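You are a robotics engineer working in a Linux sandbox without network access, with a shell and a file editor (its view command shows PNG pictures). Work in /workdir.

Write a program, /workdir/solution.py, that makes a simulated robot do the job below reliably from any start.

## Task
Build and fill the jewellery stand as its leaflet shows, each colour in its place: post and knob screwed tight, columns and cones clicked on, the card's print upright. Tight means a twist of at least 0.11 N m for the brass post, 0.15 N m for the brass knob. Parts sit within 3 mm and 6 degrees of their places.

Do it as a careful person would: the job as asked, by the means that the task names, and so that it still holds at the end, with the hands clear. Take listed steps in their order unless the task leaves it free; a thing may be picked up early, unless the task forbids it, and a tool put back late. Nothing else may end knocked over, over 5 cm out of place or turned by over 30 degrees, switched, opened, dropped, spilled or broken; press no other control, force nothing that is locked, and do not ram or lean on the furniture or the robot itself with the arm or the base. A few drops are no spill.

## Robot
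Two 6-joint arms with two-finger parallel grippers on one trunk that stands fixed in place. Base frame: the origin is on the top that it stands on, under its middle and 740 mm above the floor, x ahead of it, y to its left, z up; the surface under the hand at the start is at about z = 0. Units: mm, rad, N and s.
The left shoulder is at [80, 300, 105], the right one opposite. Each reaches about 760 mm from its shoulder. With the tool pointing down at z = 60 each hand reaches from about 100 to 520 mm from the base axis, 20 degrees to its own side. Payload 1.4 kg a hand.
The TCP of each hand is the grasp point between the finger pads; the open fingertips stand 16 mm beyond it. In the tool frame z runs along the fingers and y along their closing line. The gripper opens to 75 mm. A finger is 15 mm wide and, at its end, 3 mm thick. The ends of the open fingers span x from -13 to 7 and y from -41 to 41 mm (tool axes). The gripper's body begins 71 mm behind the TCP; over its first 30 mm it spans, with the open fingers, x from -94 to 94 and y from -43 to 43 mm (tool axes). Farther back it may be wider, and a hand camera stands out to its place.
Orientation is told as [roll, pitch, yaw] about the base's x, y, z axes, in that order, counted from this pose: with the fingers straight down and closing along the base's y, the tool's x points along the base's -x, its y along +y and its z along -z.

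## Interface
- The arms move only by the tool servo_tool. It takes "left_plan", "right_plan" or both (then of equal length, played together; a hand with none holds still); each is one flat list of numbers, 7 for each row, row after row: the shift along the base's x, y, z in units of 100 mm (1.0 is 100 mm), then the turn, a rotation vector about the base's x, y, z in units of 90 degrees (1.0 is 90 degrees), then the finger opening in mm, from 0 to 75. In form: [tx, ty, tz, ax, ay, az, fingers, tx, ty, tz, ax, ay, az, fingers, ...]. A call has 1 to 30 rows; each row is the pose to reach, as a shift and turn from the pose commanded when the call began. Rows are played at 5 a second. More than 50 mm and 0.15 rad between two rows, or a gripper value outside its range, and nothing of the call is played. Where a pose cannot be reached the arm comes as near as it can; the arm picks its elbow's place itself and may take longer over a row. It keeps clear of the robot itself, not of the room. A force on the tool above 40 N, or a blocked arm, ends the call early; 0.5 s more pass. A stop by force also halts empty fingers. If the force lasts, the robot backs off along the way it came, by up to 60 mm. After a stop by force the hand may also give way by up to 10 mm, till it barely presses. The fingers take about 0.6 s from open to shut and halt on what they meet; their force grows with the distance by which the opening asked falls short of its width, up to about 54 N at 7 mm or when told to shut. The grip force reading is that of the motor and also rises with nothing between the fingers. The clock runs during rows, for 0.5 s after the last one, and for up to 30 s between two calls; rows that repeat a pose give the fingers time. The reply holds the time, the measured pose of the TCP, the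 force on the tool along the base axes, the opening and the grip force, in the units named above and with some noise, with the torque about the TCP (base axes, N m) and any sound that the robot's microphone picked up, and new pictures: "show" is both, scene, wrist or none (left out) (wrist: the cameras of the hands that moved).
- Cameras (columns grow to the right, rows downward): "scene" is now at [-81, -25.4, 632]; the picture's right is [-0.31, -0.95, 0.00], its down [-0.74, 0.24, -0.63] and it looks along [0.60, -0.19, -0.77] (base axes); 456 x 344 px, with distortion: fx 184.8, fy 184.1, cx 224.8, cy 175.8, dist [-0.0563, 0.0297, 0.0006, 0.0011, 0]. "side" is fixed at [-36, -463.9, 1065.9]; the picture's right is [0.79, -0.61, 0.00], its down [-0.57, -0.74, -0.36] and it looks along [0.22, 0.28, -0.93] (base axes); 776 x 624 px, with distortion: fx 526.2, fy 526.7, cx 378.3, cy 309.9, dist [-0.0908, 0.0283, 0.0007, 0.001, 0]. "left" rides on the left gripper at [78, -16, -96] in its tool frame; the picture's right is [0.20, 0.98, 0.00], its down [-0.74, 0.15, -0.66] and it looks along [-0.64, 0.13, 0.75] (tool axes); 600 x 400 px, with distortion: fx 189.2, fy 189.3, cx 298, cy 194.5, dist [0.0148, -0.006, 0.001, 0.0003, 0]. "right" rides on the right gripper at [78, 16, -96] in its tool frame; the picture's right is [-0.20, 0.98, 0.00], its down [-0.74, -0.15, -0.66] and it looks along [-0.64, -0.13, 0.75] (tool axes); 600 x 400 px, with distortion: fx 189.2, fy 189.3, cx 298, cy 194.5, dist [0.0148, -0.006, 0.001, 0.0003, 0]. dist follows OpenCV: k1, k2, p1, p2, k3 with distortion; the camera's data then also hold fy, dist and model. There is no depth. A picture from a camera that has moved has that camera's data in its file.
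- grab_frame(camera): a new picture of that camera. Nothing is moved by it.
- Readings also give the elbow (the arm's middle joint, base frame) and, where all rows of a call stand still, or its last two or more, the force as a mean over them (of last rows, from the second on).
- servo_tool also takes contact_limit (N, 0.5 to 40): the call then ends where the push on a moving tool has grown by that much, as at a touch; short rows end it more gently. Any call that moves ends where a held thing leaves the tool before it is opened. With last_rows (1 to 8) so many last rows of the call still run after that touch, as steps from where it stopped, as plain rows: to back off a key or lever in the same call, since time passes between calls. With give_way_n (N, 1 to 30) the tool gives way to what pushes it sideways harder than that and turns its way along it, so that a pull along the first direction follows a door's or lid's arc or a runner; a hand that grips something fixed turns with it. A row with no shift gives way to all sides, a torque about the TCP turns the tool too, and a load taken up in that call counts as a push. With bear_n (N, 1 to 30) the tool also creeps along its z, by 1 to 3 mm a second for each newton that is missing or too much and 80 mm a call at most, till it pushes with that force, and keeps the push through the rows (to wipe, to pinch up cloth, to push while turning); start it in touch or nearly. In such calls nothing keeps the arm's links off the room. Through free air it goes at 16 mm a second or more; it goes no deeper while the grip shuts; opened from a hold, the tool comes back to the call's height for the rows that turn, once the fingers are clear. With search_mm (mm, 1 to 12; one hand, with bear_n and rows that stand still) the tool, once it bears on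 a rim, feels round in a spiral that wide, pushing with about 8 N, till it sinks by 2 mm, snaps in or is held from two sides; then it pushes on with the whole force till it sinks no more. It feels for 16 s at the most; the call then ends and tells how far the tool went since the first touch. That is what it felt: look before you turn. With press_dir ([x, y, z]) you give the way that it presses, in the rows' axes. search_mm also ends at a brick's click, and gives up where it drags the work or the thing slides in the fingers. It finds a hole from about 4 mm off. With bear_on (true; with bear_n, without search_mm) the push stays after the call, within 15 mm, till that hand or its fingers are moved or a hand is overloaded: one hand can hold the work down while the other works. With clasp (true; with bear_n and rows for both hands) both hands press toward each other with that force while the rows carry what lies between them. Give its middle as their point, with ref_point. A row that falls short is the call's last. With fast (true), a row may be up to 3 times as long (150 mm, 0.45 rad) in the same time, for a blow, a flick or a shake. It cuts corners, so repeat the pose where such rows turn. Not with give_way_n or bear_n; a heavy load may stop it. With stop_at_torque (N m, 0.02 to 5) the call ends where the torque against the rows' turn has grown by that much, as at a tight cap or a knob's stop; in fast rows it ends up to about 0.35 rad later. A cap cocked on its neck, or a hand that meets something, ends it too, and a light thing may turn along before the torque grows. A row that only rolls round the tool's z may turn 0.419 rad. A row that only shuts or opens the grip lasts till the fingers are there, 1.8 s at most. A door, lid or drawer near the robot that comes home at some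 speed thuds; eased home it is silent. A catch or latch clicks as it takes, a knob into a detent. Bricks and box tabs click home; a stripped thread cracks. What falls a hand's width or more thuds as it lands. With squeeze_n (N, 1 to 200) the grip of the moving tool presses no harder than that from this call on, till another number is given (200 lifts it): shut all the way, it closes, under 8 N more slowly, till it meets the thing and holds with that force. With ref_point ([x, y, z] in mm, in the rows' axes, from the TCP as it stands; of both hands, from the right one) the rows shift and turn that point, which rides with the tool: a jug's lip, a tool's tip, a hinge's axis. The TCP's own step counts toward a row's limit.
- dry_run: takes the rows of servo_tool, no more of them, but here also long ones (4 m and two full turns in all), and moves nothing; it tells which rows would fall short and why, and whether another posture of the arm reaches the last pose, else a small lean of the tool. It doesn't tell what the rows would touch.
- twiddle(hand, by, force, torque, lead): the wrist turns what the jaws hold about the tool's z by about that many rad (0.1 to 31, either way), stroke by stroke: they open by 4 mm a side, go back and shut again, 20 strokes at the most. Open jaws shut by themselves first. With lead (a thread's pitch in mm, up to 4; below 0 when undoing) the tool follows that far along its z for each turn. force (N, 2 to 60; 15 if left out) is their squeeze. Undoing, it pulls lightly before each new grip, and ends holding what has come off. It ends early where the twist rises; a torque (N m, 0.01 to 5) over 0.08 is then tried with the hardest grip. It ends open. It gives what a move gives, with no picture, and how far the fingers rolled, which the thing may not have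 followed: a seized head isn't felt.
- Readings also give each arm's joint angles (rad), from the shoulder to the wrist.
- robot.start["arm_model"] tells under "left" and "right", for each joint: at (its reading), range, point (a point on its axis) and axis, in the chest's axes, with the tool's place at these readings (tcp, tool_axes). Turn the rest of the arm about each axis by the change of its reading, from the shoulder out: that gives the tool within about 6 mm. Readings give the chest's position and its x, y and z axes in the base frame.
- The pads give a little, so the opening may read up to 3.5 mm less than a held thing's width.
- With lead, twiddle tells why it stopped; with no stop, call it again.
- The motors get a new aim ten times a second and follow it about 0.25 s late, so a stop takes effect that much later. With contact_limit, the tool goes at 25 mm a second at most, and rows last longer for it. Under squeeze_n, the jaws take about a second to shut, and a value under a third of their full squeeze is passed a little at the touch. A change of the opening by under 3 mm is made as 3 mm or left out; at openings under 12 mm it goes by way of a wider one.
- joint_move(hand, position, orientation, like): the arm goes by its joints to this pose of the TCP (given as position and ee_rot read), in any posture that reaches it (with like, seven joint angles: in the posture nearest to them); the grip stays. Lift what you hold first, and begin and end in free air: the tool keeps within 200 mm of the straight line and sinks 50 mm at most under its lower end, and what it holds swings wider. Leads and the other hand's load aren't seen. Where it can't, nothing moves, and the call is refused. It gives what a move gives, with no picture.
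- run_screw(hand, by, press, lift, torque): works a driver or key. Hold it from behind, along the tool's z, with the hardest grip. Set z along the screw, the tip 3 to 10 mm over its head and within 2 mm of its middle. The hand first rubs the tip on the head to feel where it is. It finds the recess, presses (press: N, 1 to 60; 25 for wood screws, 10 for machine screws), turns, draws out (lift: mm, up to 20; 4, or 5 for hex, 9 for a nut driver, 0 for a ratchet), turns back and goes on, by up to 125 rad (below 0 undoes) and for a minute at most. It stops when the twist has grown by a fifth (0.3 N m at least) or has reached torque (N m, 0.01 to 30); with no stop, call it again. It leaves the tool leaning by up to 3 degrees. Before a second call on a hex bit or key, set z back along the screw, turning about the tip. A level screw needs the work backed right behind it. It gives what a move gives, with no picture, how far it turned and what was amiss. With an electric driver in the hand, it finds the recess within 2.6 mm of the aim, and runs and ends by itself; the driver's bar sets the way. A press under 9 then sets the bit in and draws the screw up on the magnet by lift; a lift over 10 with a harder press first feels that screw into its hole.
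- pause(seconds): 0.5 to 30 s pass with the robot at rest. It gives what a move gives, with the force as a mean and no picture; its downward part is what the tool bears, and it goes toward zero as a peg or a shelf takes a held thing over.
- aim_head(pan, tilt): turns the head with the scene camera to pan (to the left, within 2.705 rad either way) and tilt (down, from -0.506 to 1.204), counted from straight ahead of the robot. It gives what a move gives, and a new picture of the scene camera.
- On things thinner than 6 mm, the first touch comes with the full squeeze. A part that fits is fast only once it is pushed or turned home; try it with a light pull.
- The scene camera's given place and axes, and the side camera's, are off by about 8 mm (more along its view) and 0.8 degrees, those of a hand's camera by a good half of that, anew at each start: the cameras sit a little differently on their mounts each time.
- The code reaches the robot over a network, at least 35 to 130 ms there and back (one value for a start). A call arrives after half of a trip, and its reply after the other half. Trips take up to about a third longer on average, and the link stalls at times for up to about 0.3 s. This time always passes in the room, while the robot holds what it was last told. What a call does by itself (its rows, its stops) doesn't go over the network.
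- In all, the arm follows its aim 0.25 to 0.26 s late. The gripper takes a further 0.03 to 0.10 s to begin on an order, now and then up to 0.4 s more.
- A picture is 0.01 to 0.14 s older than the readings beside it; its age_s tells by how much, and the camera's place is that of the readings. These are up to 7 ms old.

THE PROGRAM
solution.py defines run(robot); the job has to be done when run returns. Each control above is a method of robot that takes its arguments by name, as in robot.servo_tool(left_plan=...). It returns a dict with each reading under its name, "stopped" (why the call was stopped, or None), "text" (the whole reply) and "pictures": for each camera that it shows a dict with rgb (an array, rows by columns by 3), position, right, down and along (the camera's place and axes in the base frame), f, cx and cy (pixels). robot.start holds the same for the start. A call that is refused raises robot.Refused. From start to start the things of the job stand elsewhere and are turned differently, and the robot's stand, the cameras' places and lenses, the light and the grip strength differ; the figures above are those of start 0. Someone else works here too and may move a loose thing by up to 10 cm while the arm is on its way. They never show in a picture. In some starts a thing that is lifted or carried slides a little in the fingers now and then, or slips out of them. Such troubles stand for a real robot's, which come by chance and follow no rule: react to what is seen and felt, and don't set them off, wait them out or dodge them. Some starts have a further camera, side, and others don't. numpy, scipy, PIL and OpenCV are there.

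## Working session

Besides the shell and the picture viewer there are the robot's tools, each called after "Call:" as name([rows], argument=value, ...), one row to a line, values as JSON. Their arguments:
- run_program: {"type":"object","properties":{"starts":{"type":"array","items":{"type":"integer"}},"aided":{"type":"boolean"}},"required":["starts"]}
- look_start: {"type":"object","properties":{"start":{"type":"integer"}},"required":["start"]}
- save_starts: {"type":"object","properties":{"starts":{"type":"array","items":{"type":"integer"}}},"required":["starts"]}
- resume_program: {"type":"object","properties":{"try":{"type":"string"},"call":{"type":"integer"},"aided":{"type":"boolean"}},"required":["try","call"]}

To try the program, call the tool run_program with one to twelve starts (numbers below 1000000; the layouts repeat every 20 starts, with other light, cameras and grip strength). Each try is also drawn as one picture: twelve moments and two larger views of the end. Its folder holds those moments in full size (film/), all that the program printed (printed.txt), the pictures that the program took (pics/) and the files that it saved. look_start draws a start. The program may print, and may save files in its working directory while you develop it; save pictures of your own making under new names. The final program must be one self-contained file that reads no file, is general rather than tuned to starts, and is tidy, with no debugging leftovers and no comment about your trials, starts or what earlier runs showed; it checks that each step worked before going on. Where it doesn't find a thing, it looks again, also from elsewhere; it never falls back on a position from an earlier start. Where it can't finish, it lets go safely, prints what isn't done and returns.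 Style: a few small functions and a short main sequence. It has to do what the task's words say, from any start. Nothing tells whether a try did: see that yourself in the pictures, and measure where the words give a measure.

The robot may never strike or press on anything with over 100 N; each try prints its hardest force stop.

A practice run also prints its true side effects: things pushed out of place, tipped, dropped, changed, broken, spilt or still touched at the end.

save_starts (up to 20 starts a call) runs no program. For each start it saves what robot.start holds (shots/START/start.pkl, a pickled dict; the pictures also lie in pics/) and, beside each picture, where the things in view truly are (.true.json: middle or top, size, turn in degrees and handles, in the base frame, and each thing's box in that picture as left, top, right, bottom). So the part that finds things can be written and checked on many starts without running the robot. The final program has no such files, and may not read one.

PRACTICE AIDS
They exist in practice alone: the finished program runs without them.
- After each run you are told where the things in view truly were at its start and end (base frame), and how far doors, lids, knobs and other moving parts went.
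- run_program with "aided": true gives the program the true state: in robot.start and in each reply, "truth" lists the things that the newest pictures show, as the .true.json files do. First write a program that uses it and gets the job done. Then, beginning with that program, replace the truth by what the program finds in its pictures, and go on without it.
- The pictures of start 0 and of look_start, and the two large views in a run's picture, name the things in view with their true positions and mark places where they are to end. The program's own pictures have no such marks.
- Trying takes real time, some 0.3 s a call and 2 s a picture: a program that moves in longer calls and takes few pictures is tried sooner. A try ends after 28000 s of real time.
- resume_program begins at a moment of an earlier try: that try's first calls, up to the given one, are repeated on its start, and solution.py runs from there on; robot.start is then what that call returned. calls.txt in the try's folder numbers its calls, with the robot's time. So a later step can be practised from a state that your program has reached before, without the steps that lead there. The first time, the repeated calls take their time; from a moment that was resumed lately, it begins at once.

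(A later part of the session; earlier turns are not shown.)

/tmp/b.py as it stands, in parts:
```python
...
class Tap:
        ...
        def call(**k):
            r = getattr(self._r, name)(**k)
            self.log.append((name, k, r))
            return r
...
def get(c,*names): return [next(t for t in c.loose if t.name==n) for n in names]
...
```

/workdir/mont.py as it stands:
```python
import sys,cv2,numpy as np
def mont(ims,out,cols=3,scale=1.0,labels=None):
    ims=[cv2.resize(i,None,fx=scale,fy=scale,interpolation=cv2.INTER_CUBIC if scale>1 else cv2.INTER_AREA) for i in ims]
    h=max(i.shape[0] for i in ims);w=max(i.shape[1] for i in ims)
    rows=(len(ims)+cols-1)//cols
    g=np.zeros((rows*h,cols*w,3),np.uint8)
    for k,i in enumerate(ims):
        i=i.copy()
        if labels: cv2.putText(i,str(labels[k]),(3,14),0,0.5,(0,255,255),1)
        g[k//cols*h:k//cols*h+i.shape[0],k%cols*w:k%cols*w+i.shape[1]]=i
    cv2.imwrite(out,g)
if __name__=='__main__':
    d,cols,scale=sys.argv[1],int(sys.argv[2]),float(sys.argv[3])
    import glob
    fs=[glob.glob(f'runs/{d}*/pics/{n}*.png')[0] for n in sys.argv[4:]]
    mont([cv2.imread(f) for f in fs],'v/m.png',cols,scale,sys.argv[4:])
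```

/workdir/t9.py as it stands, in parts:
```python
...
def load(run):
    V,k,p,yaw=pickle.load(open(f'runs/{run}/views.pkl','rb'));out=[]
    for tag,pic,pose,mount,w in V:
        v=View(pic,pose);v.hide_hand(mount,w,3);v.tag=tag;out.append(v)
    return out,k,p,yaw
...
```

Call:
run_program(starts=[4,6,7,9,10,11,12,13], aided=true)

```text
start 4: the program ran to its end; ended at 661 s after 298 calls; force stops 0; side effects: none; picture: runs/011_start4/film.png
truly, at the start (base frame, mm): marble base middle [330.0, -241.0, 19.0], turned -80.0 degrees; red bangle middle [486.0, 3.0, 8.0], turned -159.0 degrees; yellow bangle middle [179.0, -26.0, 8.0], turned 177.0 degrees; green bangle middle [350.0, 104.0, 8.0], turned -176.0 degrees; blue bangle middle [252.0, 96.0, 8.0], turned 179.0 degrees; white bangle middle [459.0, 130.0, 8.0], turned 163.0 degrees; purple bangle middle [356.0, -15.0, 8.0], turned 174.0 degrees; gold ring middle [388.0, 233.0, 5.0], turned 164.0 degrees; pink ring middle [328.0, 220.0, 5.0], turned -176.0 degrees; teal ring middle [169.0, 173.0, 5.0], turned -145.0 degrees; trinket dish middle [315.0, -521.0, 8.0], turned 159.0 degrees; price card middle [281.0, -639.0, 31.0], turned -110.0 degrees; bangle column middle [450.0, -445.0, 41.0], turned -90.0 degrees; bangle column middle [431.0, -581.0, 41.0], turned -67.0 degrees; ring cone middle [134.0, -326.0, 22.0], turned -74.0 degrees; ring cone middle [282.0, -435.0, 22.0], turned -91.0 degrees
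truly, at the end (base frame, mm): marble base middle [331.0, -241.0, 19.0], turned -80.0 degrees; red bangle middle [486.0, 3.0, 8.0], turned -159.0 degrees; yellow bangle middle [179.0, -26.0, 8.0], turned 177.0 degrees; green bangle middle [350.0, 104.0, 8.0], turned -176.0 degrees; blue bangle middle [252.0, 96.0, 8.0], turned 179.0 degrees; white bangle middle [459.0, 130.0, 8.0], turned 163.0 degrees; purple bangle middle [356.0, -15.0, 8.0], turned 174.0 degrees; gold ring middle [388.0, 233.0, 5.0], turned 164.0 degrees; pink ring middle [328.0, 220.0, 5.0], turned -176.0 degrees; teal ring middle [169.0, 173.0, 5.0], turned -145.0 degrees; trinket dish middle [353.0, -263.0, 47.0], turned -77.0 degrees; price card middle [281.0, -638.0, 31.0], turned -110.0 degrees; bangle column middle [450.0, -445.0, 41.0], turned -90.0 degrees; bangle column middle [431.0, -581.0, 41.0], turned -67.0 degrees; ring cone middle [134.0, -326.0, 22.0], turned -74.0 degrees; ring cone middle [282.0, -435.0, 22.0], turned -91.0 degrees

start 6: the program ran to its end; ended at 21 s after 8 calls; force stops 0; side effects: none; picture: runs/011_start6/film.png
truly, at the start (base frame, mm): marble base middle [297.0, -234.0, 19.0], turned -82.0 degrees; red bangle middle [439.0, -10.0, 8.0], turned 176.0 degrees; yellow bangle middle [117.0, -110.0, 8.0], turned -178.0 degrees; green bangle middle [225.0, -13.0, 8.0], turned -180.0 degrees; blue bangle middle [236.0, 102.0, 8.0], turned 175.0 degrees; white bangle middle [418.0, 102.0, 8.0], turned -148.0 degrees; purple bangle middle [319.0, -13.0, 8.0], turned 174.0 degrees; gold ring middle [322.0, 137.0, 5.0], turned -171.0 degrees; pink ring middle [447.0, 222.0, 5.0], turned 172.0 degrees; teal ring middle [149.0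, 172.0, 5.0], turned 165.0 degrees; trinket dish middle [402.0, -510.0, 8.0], turned -173.0 degrees; bangle column middle [453.0, -336.0, 41.0], turned -68.0 degrees; bangle column middle [506.0, -543.0, 41.0], turned -108.0 degrees; ring cone middle [265.0, -482.0, 22.0], turned -110.0 degrees; ring cone middle [318.0, -435.0, 22.0], turned -64.0 degrees; ring cone middle [461.0, -424.0, 22.0], turned -105.0 degrees
truly, at the end (base frame, mm): marble base middle [297.0, -234.0, 19.0], turned -82.0 degrees; red bangle middle [439.0, -10.0, 8.0], turned 176.0 degrees; yellow bangle middle [117.0, -110.0, 8.0], turned -178.0 degrees; green bangle middle [225.0, -13.0, 8.0], turned -180.0 degrees; blue bangle middle [236.0, 102.0, 8.0], turned 175.0 degrees; white bangle middle [418.0, 102.0, 8.0], turned -148.0 degrees; purple bangle middle [319.0, -13.0, 8.0], turned 174.0 degrees; gold ring middle [322.0, 137.0, 5.0], turned -171.0 degrees; pink ring middle [447.0, 222.0, 5.0], turned 172.0 degrees; teal ring middle [149.0, 172.0, 5.0], turned 165.0 degrees; trinket dish middle [402.0, -510.0, 8.0], turned -173.0 degrees; price card middle [289.0, -632.0, 31.0], turned -98.0 degrees; bangle column middle [453.0, -336.0, 41.0], turned -68.0 degrees; bangle column middle [506.0, -543.0, 41.0], turned -108.0 degrees; ring cone middle [265.0, -482.0, 22.0], turned -110.0 degrees; ring cone middle [318.0, -435.0, 22.0], turned -64.0 degrees

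start 7: the program ran to its end; ended at 358 s after 169 calls; force stops 0; side effects: none; picture: runs/011_start7/film.png
truly, at the start (base frame, mm): marble base middle [317.0, -242.0, 19.0], turned -92.0 degrees; red bangle middle [446.0, -14.0, 8.0], turned 178.0 degrees; yellow bangle middle [118.0, -36.0, 8.0], turned 175.0 degrees; green bangle middle [352.0, 95.0, 8.0], turned 177.0 degrees; blue bangle middle [179.0, 84.0, 8.0], turned -169.0 degrees; white bangle middle [448.0, 121.0, 8.0], turned 171.0 degrees; purple bangle middle [311.0, -27.0, 8.0], turned 174.0 degrees; gold ring middle [298.0, 172.0, 5.0], turned 174.0 degrees; pink ring middle [397.0, 232.0, 5.0], turned 152.0 degrees; teal ring middle [140.0, 184.0, 5.0], turned -149.0 degrees; trinket dish middle [346.0, -504.0, 8.0], turned -178.0 degrees; price card middle [355.0, -627.0, 31.0], turned -117.0 degrees; bangle column middle [445.0, -444.0, 41.0], turned -77.0 degrees; bangle column middle [572.0, -454.0, 41.0], turned -101.0 degrees; ring cone middle [221.0, -446.0, 22.0], turned -53.0 degrees; ring cone middle [195.0, -349.0, 22.0], turned -98.0 degrees
truly, at the end (base frame, mm): marble base middle [317.0, -242.0, 19.0], turned -93.0 degrees; red bangle middle [446.0, -14.0, 8.0], turned 178.0 degrees; yellow bangle middle [118.0, -36.0, 8.0], turned 175.0 degrees; green bangle middle [352.0, 95.0, 8.0], turned 177.0 degrees; blue bangle middle [179.0, 84.0, 8.0], turned -169.0 degrees; white bangle middle [448.0, 121.0, 8.0], turned 171.0 degrees; purple bangle middle [311.0, -27.0, 8.0], turned 174.0 degrees; gold ring middle [298.0, 172.0, 5.0], turned 174.0 degrees; pink ring middle [397.0, 232.0, 5.0], turned 152.0 degrees; teal ring middle [140.0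, 184.0, 5.0], turned -149.0 degrees; trinket dish middle [310.0, -244.0, 26.0], turned -75.0 degrees; price card middle [354.0, -626.0, 31.0], turned -117.0 degrees; bangle column middle [445.0, -444.0, 41.0], turned -77.0 degrees; bangle column middle [572.0, -454.0, 41.0], turned -101.0 degrees; ring cone middle [221.0, -446.0, 22.0], turned -53.0 degrees; ring cone middle [195.0, -349.0, 22.0], turned -98.0 degrees

start 9: the program ran to its end; ended at 621 s after 275 calls; force stops 0; side effects: none; picture: runs/011_start9/film.png
truly, at the start (base frame, mm): marble base middle [299.0, -235.0, 19.0], turned -82.0 degrees; red bangle middle [445.0, -1.0, 8.0], turned -171.0 degrees; yellow bangle middle [230.0, 4.0, 8.0], turned -174.0 degrees; green bangle middle [351.0, 97.0, 8.0], turned 177.0 degrees; blue bangle middle [254.0, 124.0, 8.0], turned -174.0 degrees; white bangle middle [543.0, 86.0, 8.0], turned -167.0 degrees; purple bangle middle [346.0, -11.0, 8.0], turned 173.0 degrees; gold ring middle [425.0, 196.0, 5.0], turned 176.0 degrees; pink ring middle [331.0, 224.0, 5.0], turned 160.0 degrees; teal ring middle [129.0, 104.0, 5.0], turned 160.0 degrees; trinket dish middle [247.0, -544.0, 8.0], turned 159.0 degrees; price card middle [289.0, -665.0, 31.0], turned -121.0 degrees; bangle column middle [440.0, -453.0, 41.0], turned -103.0 degrees; bangle column middle [498.0, -527.0, 41.0], turned -94.0 degrees; ring cone middle [124.0, -391.0, 22.0], turned -101.0 degrees; ring cone middle [256.0, -450.0, 22.0], turned -76.0 degrees
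truly, at the end (base frame, mm): marble base middle [299.0, -235.0, 19.0], turned -82.0 degrees; red bangle middle [445.0, -1.0, 8.0], turned -171.0 degrees; yellow bangle middle [230.0, 4.0, 8.0], turned -174.0 degrees; green bangle middle [351.0, 97.0, 8.0], turned 177.0 degrees; blue bangle middle [254.0, 124.0, 8.0], turned -174.0 degrees; white bangle middle [543.0, 86.0, 8.0], turned -167.0 degrees; purple bangle middle [346.0, -11.0, 8.0], turned 173.0 degrees; gold ring middle [425.0, 196.0, 5.0], turned 176.0 degrees; pink ring middle [331.0, 224.0, 5.0], turned 160.0 degrees; teal ring middle [129.0, 104.0, 5.0], turned 160.0 degrees; trinket dish middle [167.0, -577.0, 8.0], turned 152.0 degrees; price card middle [289.0, -665.0, 31.0], turned -120.0 degrees; bangle column middle [440.0, -453.0, 41.0], turned -103.0 degrees; bangle column middle [498.0, -527.0, 41.0], turned -94.0 degrees; ring cone middle [124.0, -391.0, 22.0], turned -101.0 degrees; ring cone middle [256.0, -450.0, 22.0], turned -76.0 degrees

start 10: the program ran to its end; ended at 98 s after 63 calls; force stops 0; side effects: none; picture: runs/011_start10/film.png
truly, at the start (base frame, mm): marble base middle [296.0, -236.0, 19.0], turned -86.0 degrees; red bangle middle [450.0, -35.0, 8.0], turned -176.0 degrees; yellow bangle middle [129.0, -128.0, 8.0], turned -171.0 degrees; green bangle middle [339.0, 106.0, 8.0], turned -171.0 degrees; blue bangle middle [180.0, 87.0, 8.0], turned 157.0 degrees; white bangle middle [505.0, 83.0, 8.0], turned 178.0 degrees; purple bangle middle [287.0, -26.0, 8.0], turned -173.0 degrees; gold ring middle [388.0, 232.0, 5.0], turned 176.0 degrees; pink ring middle [422.0, 92.0, 5.0], turned 157.0 degrees; teal ring middle [182.0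, 193.0, 5.0], turned -169.0 degrees; trinket dish middle [215.0, -522.0, 8.0], turned -175.0 degrees; price card middle [208.0, -640.0, 31.0], turned -80.0 degrees; bangle column middle [439.0, -426.0, 41.0], turned -88.0 degrees; bangle column middle [491.0, -517.0, 41.0], turned -80.0 degrees; ring cone middle [116.0, -368.0, 22.0], turned -126.0 degrees; ring cone middle [291.0, -456.0, 22.0], turned -81.0 degrees
truly, at the end (base frame, mm): marble base middle [296.0, -236.0, 19.0], turned -86.0 degrees; red bangle middle [450.0, -35.0, 8.0], turned -176.0 degrees; yellow bangle middle [129.0, -128.0, 8.0], turned -171.0 degrees; green bangle middle [339.0, 106.0, 8.0], turned -171.0 degrees; blue bangle middle [180.0, 87.0, 8.0], turned 157.0 degrees; white bangle middle [505.0, 83.0, 8.0], turned 178.0 degrees; purple bangle middle [287.0, -26.0, 8.0], turned -173.0 degrees; gold ring middle [388.0, 232.0, 5.0], turned 176.0 degrees; pink ring middle [422.0, 92.0, 5.0], turned 157.0 degrees; teal ring middle [182.0, 193.0, 5.0], turned -169.0 degrees; trinket dish middle [215.0, -522.0, 8.0], turned -175.0 degrees; price card middle [208.0, -640.0, 31.0], turned -80.0 degrees; bangle column middle [439.0, -426.0, 41.0], turned -88.0 degrees; bangle column middle [491.0, -517.0, 41.0], turned -80.0 degrees; ring cone middle [116.0, -368.0, 22.0], turned -126.0 degrees; ring cone middle [242.0, -185.0, 40.0], turned -36.0 degrees

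start 11: the program ran to its end; ended at 84 s after 49 calls; force stops 0; side effects: none; picture: runs/011_start11/film.png
truly, at the start (base frame, mm): marble base middle [333.0, -231.0, 19.0], turned -92.0 degrees; red bangle middle [450.0, -4.0, 8.0], turned 176.0 degrees; yellow bangle middle [143.0, 7.0, 8.0], turned -173.0 degrees; green bangle middle [346.0, 111.0, 8.0], turned 168.0 degrees; blue bangle middle [206.0, 122.0, 8.0], turned -178.0 degrees; white bangle middle [454.0, 138.0, 8.0], turned 169.0 degrees; purple bangle middle [342.0, -19.0, 8.0], turned 168.0 degrees; gold ring middle [421.0, 209.0, 5.0], turned 161.0 degrees; pink ring middle [349.0, 191.0, 5.0], turned 158.0 degrees; teal ring middle [184.0, 225.0, 5.0], turned -150.0 degrees; trinket dish middle [328.0, -524.0, 8.0], turned -163.0 degrees; price card middle [266.0, -663.0, 31.0], turned -104.0 degrees; bangle column middle [446.0, -440.0, 41.0], turned -84.0 degrees; bangle column middle [458.0, -543.0, 41.0], turned -109.0 degrees; ring cone middle [169.0, -301.0, 22.0], turned -76.0 degrees; ring cone middle [322.0, -419.0, 22.0], turned -87.0 degrees
truly, at the end (base frame, mm): marble base middle [333.0, -231.0, 19.0], turned -92.0 degrees; red bangle middle [450.0, -4.0, 8.0], turned 176.0 degrees; yellow bangle middle [143.0, 7.0, 8.0], turned -173.0 degrees; green bangle middle [346.0, 111.0, 8.0], turned 168.0 degrees; blue bangle middle [206.0, 122.0, 8.0], turned -178.0 degrees; white bangle middle [454.0, 138.0, 8.0], turned 169.0 degrees; purple bangle middle [342.0, -19.0, 8.0], turned 168.0 degrees; gold ring middle [421.0, 209.0, 5.0], turned 161.0 degrees; pink ring middle [349.0, 191.0, 5.0], turned 158.0 degrees; teal ring middle [184.0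, 225.0, 5.0], turned -150.0 degrees; trinket dish middle [328.0, -524.0, 8.0], turned -163.0 degrees; price card middle [266.0, -663.0, 31.0], turned -104.0 degrees; bangle column middle [446.0, -440.0, 41.0], turned -84.0 degrees; bangle column middle [458.0, -543.0, 41.0], turned -109.0 degrees; ring cone middle [287.0, -120.0, 40.0], turned -1.0 degrees; ring cone middle [285.0, -174.0, 40.0], turned -12.0 degrees

start 12: the program ran to its end; ended at 83 s after 47 calls; force stops 0; side effects: none; picture: runs/011_start12/film.png
truly, at the start (base frame, mm): marble base middle [295.0, -244.0, 19.0], turned -98.0 degrees; red bangle middle [520.0, 0.0, 8.0], turned 163.0 degrees; yellow bangle middle [204.0, -6.0, 8.0], turned -161.0 degrees; green bangle middle [351.0, 109.0, 8.0], turned -169.0 degrees; blue bangle middle [141.0, 106.0, 8.0], turned 146.0 degrees; white bangle middle [460.0, 124.0, 8.0], turned 176.0 degrees; purple bangle middle [367.0, -17.0, 8.0], turned -167.0 degrees; gold ring middle [232.0, 141.0, 5.0], turned 148.0 degrees; pink ring middle [305.0, 182.0, 5.0], turned -168.0 degrees; teal ring middle [252.0, 188.0, 5.0], turned -171.0 degrees; trinket dish middle [385.0, -560.0, 8.0], turned -171.0 degrees; price card middle [209.0, -637.0, 31.0], turned -130.0 degrees; bangle column middle [444.0, -465.0, 41.0], turned -88.0 degrees; bangle column middle [488.0, -550.0, 41.0], turned -87.0 degrees; ring cone middle [223.0, -442.0, 22.0], turned -68.0 degrees; ring cone middle [289.0, -437.0, 22.0], turned -80.0 degrees
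truly, at the end (base frame, mm): marble base middle [295.0, -244.0, 19.0], turned -98.0 degrees; red bangle middle [520.0, 0.0, 8.0], turned 163.0 degrees; yellow bangle middle [204.0, -6.0, 8.0], turned -161.0 degrees; green bangle middle [351.0, 109.0, 8.0], turned -169.0 degrees; blue bangle middle [141.0, 106.0, 8.0], turned 146.0 degrees; white bangle middle [460.0, 124.0, 8.0], turned 176.0 degrees; purple bangle middle [367.0, -17.0, 8.0], turned -167.0 degrees; gold ring middle [232.0, 141.0, 5.0], turned 148.0 degrees; pink ring middle [305.0, 182.0, 5.0], turned -168.0 degrees; teal ring middle [252.0, 188.0, 5.0], turned -171.0 degrees; trinket dish middle [385.0, -560.0, 8.0], turned -171.0 degrees; price card middle [209.0, -637.0, 31.0], turned -130.0 degrees; bangle column middle [444.0, -465.0, 41.0], turned -88.0 degrees; bangle column middle [488.0, -550.0, 41.0], turned -87.0 degrees; ring cone middle [261.0, -128.0, 40.0], turned 7.0 degrees; ring cone middle [253.0, -182.0, 40.0], turned -37.0 degrees

start 13: the program ran to its end; ended at 85 s after 50 calls; force stops 0; side effects: none; picture: runs/011_start13/film.png
truly, at the start (base frame, mm): marble base middle [259.0, -238.0, 19.0], turned -81.0 degrees; red bangle middle [449.0, -44.0, 8.0], turned -172.0 degrees; yellow bangle middle [239.0, -9.0, 8.0], turned -171.0 degrees; green bangle middle [347.0, 117.0, 8.0], turned -171.0 degrees; blue bangle middle [133.0, 70.0, 8.0], turned 174.0 degrees; white bangle middle [483.0, 70.0, 8.0], turned 169.0 degrees; purple bangle middle [355.0, -3.0, 8.0], turned 178.0 degrees; gold ring middle [216.0, 126.0, 5.0], turned 169.0 degrees; pink ring middle [419.0, 155.0, 5.0], turned 154.0 degrees; teal ring middle [296.0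, 234.0, 5.0], turned -168.0 degrees; trinket dish middle [288.0, -507.0, 8.0], turned -179.0 degrees; price card middle [321.0, -648.0, 31.0], turned -76.0 degrees; bangle column middle [441.0, -365.0, 41.0], turned -110.0 degrees; bangle column middle [463.0, -468.0, 41.0], turned -93.0 degrees; ring cone middle [179.0, -460.0, 22.0], turned -105.0 degrees; ring cone middle [311.0, -433.0, 22.0], turned -100.0 degrees
truly, at the end (base frame, mm): marble base middle [259.0, -238.0, 19.0], turned -81.0 degrees; red bangle middle [449.0, -44.0, 8.0], turned -172.0 degrees; yellow bangle middle [239.0, -9.0, 8.0], turned -171.0 degrees; green bangle middle [347.0, 117.0, 8.0], turned -171.0 degrees; blue bangle middle [133.0, 70.0, 8.0], turned 174.0 degrees; white bangle middle [483.0, 70.0, 8.0], turned 169.0 degrees; purple bangle middle [355.0, -3.0, 8.0], turned 178.0 degrees; gold ring middle [216.0, 126.0, 5.0], turned 169.0 degrees; pink ring middle [419.0, 155.0, 5.0], turned 154.0 degrees; teal ring middle [296.0, 234.0, 5.0], turned -168.0 degrees; trinket dish middle [288.0, -507.0, 8.0], turned -179.0 degrees; price card middle [321.0, -648.0, 31.0], turned -76.0 degrees; bangle column middle [441.0, -365.0, 41.0], turned -110.0 degrees; bangle column middle [463.0, -468.0, 41.0], turned -93.0 degrees; ring cone middle [193.0, -136.0, 40.0], turned -1.0 degrees; ring cone middle [201.0, -191.0, 40.0], turned -41.0 degrees
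```

```bash
cd /workdir; f() { sed -e 's/| None |//; s/np.float64//g' | cut -c1-$1; }; grep -vE 'base \[|inhand|locate' runs/011_start7/dbg.txt | f 200 | head -70
```

```text
knob [ 252.2 -538.4   -0.9]
pick post yaw -0.79 lean 0.50 cost 0.0
  settled 4 [-1.   1.6  0.5] [ 0.  -0.1 -3.5  6.1 -1.8 -1. ]
  down [-1.3  1.8 -5.2]
  shut t35 F[5.9, -4.8, 1.7] M[0.06, 0.03, 0.04] w20.2 f50  
  held [36.8 -1.5 76.6]
  up t36 F[-5.2, 6.3, -3.0] M[-0.02, -0.06, 0.03] w20.2 f50  
put post yaw 0.26 cost 0.0
  settled 1 [ 0.3 -0.4  0. ] [ -0.7  -4.8  -1.  -12.6  -4.5  -2.2]
  peck (0, 0) to [-1.5 -0.6] depth 6.5 t46 F[-0.4, -0.1, 1.5] M[0.03, 0.06, -0.01] w20.2 f50  
  stands [-0.9 43.8 20.8] [ 2.2 -6.8]
leeway [21.7 20.1 18.3 17.  16.3 16.7 17.9 19.6 21.3]
  height [-0.5 40.1 21.4] [139] [164]
  settled 2 [0.1 0.4 0.5] [ 2.5  0.1 -1.3 -1.2  1.4  2.6]
stroke 0 [(17, 0.04, 13.9, (-0.3)), (26, 0.04, 13.5, (-1.3)), (20, 0.08, 13.2, (-1.5))] [-1.2 -0.7 -1.5] t74 F[2.2, 0.1, 0.8] M[0.06, -0.17, 0.08] w21.2 f13  
  height [-0.7 40.4 20.8] [132] [165]
  settled 2 [ 0.6  0.4 -0.6] [ 1.3 -3.8  3.2 -3.7  2.3  0.4]
stroke 1 [(21, 0.09, 13.2, (-0.9)), (23, 0.04, 12.8, (-1.6)), (20, 0.05, 13.5, (-2.0))] [-0.8 -1.3 -2. ] t98 F[2.5, -1.1, 1.1] M[0.05, -0.14, 0.05] w21.2 f14  
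  height [-0.8 40.4 20.3] [136] [166]
  settled 0 [ 0.4 -0.2 -0.4] [ 0.4 -3.9  0.7 -2.5  2.  -5.3]
stroke 2 [(23, 0.08, 12.2, (0.1)), (23, 0.04, 11.6, (-0.7)), (20, 0.05, 12.8, (-1.1))] [-0.4 -1.1 -1.1] t121 F[2.7, -1.2, 0.7] M[0.02, -0.15, 0.05] w21.2 f13  
  height [-0.8 40.4 19.8] [136] [166]
  settled 0 [ 0.5  0.1 -0.8] [ 0.6 -5.8  1.7 -1.9  2.2 -5.9]
stroke 3 [(24, 0.06, 13.7, (-0.6)), (26, 0.07, 13.6, (-1.5)), (26, 0.09, 13.5, (-1.8))] [-0.9 -0.8 -1.8] t143 F[3.2, -0.2, 0.9] M[0.02, -0.15, 0.09] w21.2 f14  
  height [-0.8 40.4 19.2] [125] [165]
  settled 2 [ 0.6 -0.2 -0.7] [ 3.2 -1.7  0.1  0.9  0.3  2.8]
stroke 4 [(22, 0.07, 11.9, (-2.4)), (22, 0.04, 11.9, (-3.0)), (23, 0.04, 11.7, (-3.7))] [-1.4 -0.5 -3.7] t169 F[3.6, -0.9, 0.9] M[0.06, -0.15, 0.04] w20.9 f12  
  height [-0.8 40.3 18.8] [130] [166]
  settled 4 [-1.3  0.3 -1.7] [ 1.9 -1.6 -6.4 -1.1  2.3  2. ]
stroke 5 [(22, 0.04, 14.0, (-1.5)), (27, 0.1, 14.1, (-2.3)), (21, 0.08, 13.4, (-2.5))] [-1.  -1.8 -2.5] t196 F[3.1, -1.2, 0.6] M[0.1, -0.16, 0.08] w21.2 f13  
  height [-0.8 40.3 18.2] [130] [166]
  settled 2 [ 0.4 -0.5  0.3] [ 1.5 -0.8 -0.7 -3.9  1.3  4.3]
stroke 6 [(20, 0.04, 13.7, (0.1)), (27, 0.07, 13.1, (-0.3)), (26, 0.07, 13.6, (-1.0))] [-0.9 -0.7 -1. ] t222 F[2.5, -0.5, 1.0] M[0.04, -0.18, 0.07] w21.2 f14  
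  height [-0.8 40.4 17.6] [129] [165]
  settled 0 [ 0.3 -0.3  0.2] [ 1.8 -1.3  0.1 -6.6  1.   0.3]
stroke 7 [(36, 0.15, 13.8, (-0.2)), (27, 0.16, 13.6, (-1.1)), (26, 0.13, 14.1, (-1.5))] [-0.3  2.3 -1.5] t246 F[3.2, 0.2, 1.8] M[-0.07, -0.08, 0.13] w21.2 f14  
  height [-0.8 40.5 17.4] [140] [166]
  settled 2 [ 0.1  0.3 -0.7] [ 1.9 -3.3  2.1 -7.5  0.5  0.5]
stroke 8 [(4, -0.16, 12.5, (-0.3))] [ 0.3 -1.  -0.3] t264 F[0.8, 1.3, 1.2] M[-0.01, -0.09, -0.16] w21.2 f12 | stopped in row 5 (right hand): the torque grew by the amount asked; the commanded pose is 
  twist 0.1 turned -6 [ 0.6 -3.3  2.1 -7.5 -0.1 10.5] t268 F[0.0, 0.6, 0.2] M[0.02, 0.02, 0.07] w20.9 f49  
  twist 0.2 turned -4 [-0.6 -2.9  1.2 -7.  -0.5 18.5] t270 F[0.4, -0.8, -0.3] M[0.03, 0.03, 0.17] w20.9 f49  
  twist 0.3 turned -2 [-1.5 -3.9  2.5 -8.1 -2.9 28.8] t271 F[0.5, 0.1, 0.7] M[0.07, 0.06, 0.27] w20.9 f49  
  twist 0.4 turned -1 [-1.  -2.9  1.7 -7.2 -0.9 41.6] t273 F[0.6, -1.6, -0.4] M[0.04, 0.02, 0.37] w20.9 f49  
  twist 0.5 turned 0 [-3.9 -3.5  2.3 -7.6 -2.2 48.9] t274 F[1.1, -0.7, 0.0] M[0.04, 0.07, 0.4] w20.9 f49  
  twist 0.6 turned 3 [-4.7 -2.6  1.2 -6.5 -3.2 58.3] t276 F[1.7, 0.1, -0.1] M[0.06, 0.1, 0.44] w20.9 f48  
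  twist 0.8 turned 33 [-7.9 -2.9  1.1 -1.9 -6.8 50.4] t277 F[1.6, -0.3, 1.2] M[0.07, 0.17, 0.46] w20.9 f49  
  twist 1 turned 86 [-9.5 -4.1  3.4 -0.2 -5.9 48.4] t278 F[1.6, 0.2, 0.3] M[0.03, 0.19, 0.38] w20.9 f49  
  twist 1.2 turned 164 [-11.6  -3.6   2.5   5.2  -9.3  43.8] t280 F[0.9, 0.6, 0.1] M[0.0, 0.15, 0.31] w20.9 f49  
  twist 1.5 turned 256 [-11.3  -3.5   2.9   6.2  -7.2  65. ] t281 F[0.5, 0.1, 0.2] M[0.02, 0.19, 0.52] w20.9 f49  
  twist 1.8 turned 360 [-14.2  -2.3   2.9   7.7  -4.2  82.9] t283 F[0.8, 0.4, 0.9] M[-0.01, 0.2, 0.66] w20.9 f49  
  height [-0.5 40.2 17.6] [125] [168]
pick dish yaw -0.79 lean 0.10 cost 0.0
  settled 2 [-0.3 -0.3 -0.7] [-1.2  4.1 -5.   2.5  0.4 -1.4]
  down [-1.5  0.7  1.2]
  shut t299 F[-0.4, -2.0, 8.2] M[0.21, -0.48, 0.02] w5.8 f50  
  held [-2.6 32.2 25.4]
  up t301 F[-0.3, 0.0, -2.5] M[-0.02, -0.08, 0.02] w4.7 f51  
put dish yaw -0.26 cost 0.5
  settled 0 [ 0.2 -0.1  0.3] [-4.1 -5.2 -1.5 -1.8 -6.  -2.7]
  peck (0, 0) to [ 0.7 -0.6] depth 2.2 t308 F[3.5, 0.0, 4.0] M[-0.01, 0.01, 0.04] w4.7 f50  
[-0.7 -0.3 10.7]
  stands [ -0.1  39.8 118.9] [ 11.1 -17. ]
pick knob yaw -0.79 lean 0.00 cost 0.0
  settled 4 [ 0.6 -1.1  1.4] [-3.1  2.7 -2.2  0.6 -2.5 -3.2]
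  down [-1.9  0.8 -0.4]
  shut t327 F[0.6, 1.1, 3.6] M[0.0, 0.05, 0.07] w24.5 f50  
  held [-0.9 -0.9 26.3]
  up t328 F[0.0, 1.1, -2.3] M[-0.01, -0.08, 0.07] w24.5 f50  
put knob yaw -1.31 cost 2.9
  settled 4 [-0.4 -0.4  0.5] [-4.1 -9.   3.2 -3.6 -4.4 -1. ]
```

```bash
cd /workdir && f() { sed -e 's/| None |//; s/np.float64//g' | cut -c1-$1; }; grep -A22 'pick dish' runs/011_start7/dbg.txt | f 130; grep -A22 'pick dish' runs/011_start4/dbg.txt | f 130;  python3 - <<'EOF'
import pickle
for n in(7,4):
  L=pickle.load(open(f'runs/011_start{n}/log.pkl','rb'))
  import cv2
  from mont import mont
  P=[(i,r) for i,(n_,k,r) in enumerate(L,1) if r.get('pictures')]
  print([(i,r['right_grip_width']) for i,r in P if i>120][:30])
  if n==7: print([r['stopped'] for _,_,r in L if r.get('stopped')])
EOF
```

```text
pick dish yaw -0.79 lean 0.10 cost 0.0
  locate dish [181] [110] [ 11.6 -11.4  -0.7   1.2   1.8  -0.1]
  locate dish [210] [112] [-1.5  1.3 -0.1  1.5  1.2 -0. ]
  settled 2 [-0.3 -0.3 -0.7] [-1.2  4.1 -5.   2.5  0.4 -1.4]
  down [-1.5  0.7  1.2]
  shut t299 F[-0.4, -2.0, 8.2] M[0.21, -0.48, 0.02] w5.8 f50  
  locate dish [150] [90] [-0.6  0.5 -1.   1.2  4.3  0. ]
  held [-2.6 32.2 25.4]
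  up t301 F[-0.3, 0.0, -2.5] M[-0.02, -0.08, 0.02] w4.7 f51  
  inhand [161] [56] [-1.   0.6  3.6 14.8  3.7  0.3] foot [-0.9  0.2  4.1]
put dish yaw -0.26 cost 0.5
  base [163 128  49  49   0   0  17   0  88] [160  83  41  49   0   0   1   0  57] [-2.2 -0.4 -0.3 -1.8  5.8  3.8] True
  inhand [156] [58] [-0.6  0.5 -0.1 32.9 10.9 -3.7] foot [-0.1 -0.5  1. ]
  base [163 127  49  49   0   0  34   0  73] [157  85  39  44   0   0  17   0  44] [-0.3  0.1 -0.4  0.7  2.4 -4.3] True
  inhand [156] [70] [-0.2  0.7 -0.3 17.   4.9 -3.5] foot [0.1 0.1 0.3]
  settled 0 [ 0.2 -0.1  0.3] [-4.1 -5.2 -1.5 -1.8 -6.  -2.7]
  peck (0, 0) to [ 0.7 -0.6] depth 2.2 t308 F[3.5, 0.0, 4.0] M[-0.01, 0.01, 0.04] w4.7 f50  
[-0.7 -0.3 10.7]
  locate dish [207] [0] [0. 0. 0. 0. 0. 0.]
  stands [ -0.1  39.8 118.9] [ 11.1 -17. ]
pick knob yaw -0.79 lean 0.00 cost 0.0
  locate knob [103] [87] [-0.5 -0.9 -0.5 -0.8  0.5 -0. ]
  locate knob [103] [90] [-1.7  1.2  0.5 -0.2  0.7 -0. ]
pick dish yaw -0.79 lean 0.10 cost 0.0
  locate dish [205] [153] [-8.  -6.6 -3.7  2.9  1.7  0.1]
  locate dish [206] [140] [-1.3  2.4  0.2  4.7  3.2  0.1]
  settled 4 [-1.   0.6 -0.5] [ 3.  -1.3 -2.3 -2.8  0.1  2.3]
  down [0.5 1.9 1.4]
  shut t286 F[-3.1, 0.6, 6.8] M[0.32, -0.45, 0.04] w5.5 f51  
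  locate dish [147] [117] [ 2.4  1.3 -0.8 -2.6  2.7  0.2]
  held [-2.4 32.5 25.4]
  up t288 F[-0.4, -0.5, -1.9] M[-0.01, -0.04, 0.0] w4.5 f51  
  inhand [147] [65] [-0.5  0.6  2.1 23.8 25.1 -2.3] foot [ 0.2 -0.   2.9]
put dish yaw -0.00 cost 0.0
  base [158 129  49  49   0   0   6   0  88] [155  91  39  46   0   0   6   0  61] [ 0.6 -1.6 -1.4 -2.4 -1.3  2.6] True
  inhand [146] [69] [-0.9  0.6  0.8 43.7 -2.1 -4.8] foot [-0.8 -0.7  2.2]
  base [155 128  49  49   0   0   0   0  85] [152  90  39  44   0   0   0   0  52] [-1.7  0.7 -0.7  1.6  4.7 -7.8] True
  inhand [146] [83] [ 0.2  1.  -1.5 31.3 -6.5 -7.9] foot [ 0.3  0.  -0.5]
  settled 4 [-0.   0.3 -0.2] [-3.4 -1.9 -7.5  0.8 -5.9 -0.5]
  peck (0, 0) to [-1.3  1.4] depth 2.0 t302 F[5.1, -0.6, 3.8] M[-0.01, 0.06, -0.03] w4.5 f51  
[ 0.8  1.2 11.8]
  locate dish [209] [0] [0. 0. 0. 0. 0. 0.]
  stands [ -0.7  41.6 119.9] [ -0.2 -30.2]
pick knob yaw -0.79 lean 0.00 cost 107.6
  locate knob [22] [5] [ 8.3 16.  -0.1 -0.1  0.  -0. ]
  locate knob [59] [7] [ 0.5 -1.1  0.2  0.1  0.1  0. ]
[(127, 49.7), (128, 22.0), (129, 22.0), (133, 5.8), (134, 4.7), (135, 4.7), (136, 4.7), (142, 21.6), (143, 44.6), (144, 44.6), (151, 24.5), (152, 24.5), (153, 24.5), (154, 24.5), (167, 45.4)]
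['stopped in row 5 (right hand): the torque grew by the amount asked; the commanded pose is now the measured one']
[(125, 5.5), (126, 4.5), (127, 4.5), (128, 4.5), (139, 22.3), (140, 45.4), (141, 45.4), (145, 22.8), (146, 0.0), (147, 0.0), (149, 0.0), (160, 45.3), (161, 45.3), (174, 45.1), (187, 44.5), (200, 45.1), (213, 45.3), (222, 45.1), (233, 45.3), (241, 45.4), (249, 44.4), (258, 45.4), (266, 45.3), (274, 44.5), (282, 44.5), (298, 44.5)]
```

```bash
cd /workdir && cat > lp.py <<'EOF'
# python3 lp.py RUN cols scale x0 y0 x1 y1 call...   (pictures from log.pkl by call number)
import pickle,sys,glob,cv2
from mont import mont
L=pickle.load(open(glob.glob(f'runs/{sys.argv[1]}*/log.pkl')[0],'rb'));cols=int(sys.argv[2]);sc=float(sys.argv[3]);x0,y0,x1,y1=map(int,sys.argv[4:8])
mont([list(L[int(i)-1][2]['pictures'].values())[0]['rgb'][y0:y1,x0:x1,::-1] for i in sys.argv[8:]],'v/m.png',cols,sc,sys.argv[8:])
EOF
python3 lp.py 011_start7 3 2 230 50 490 270 129 133 134 135 136 142
```

```text
(no output)
```

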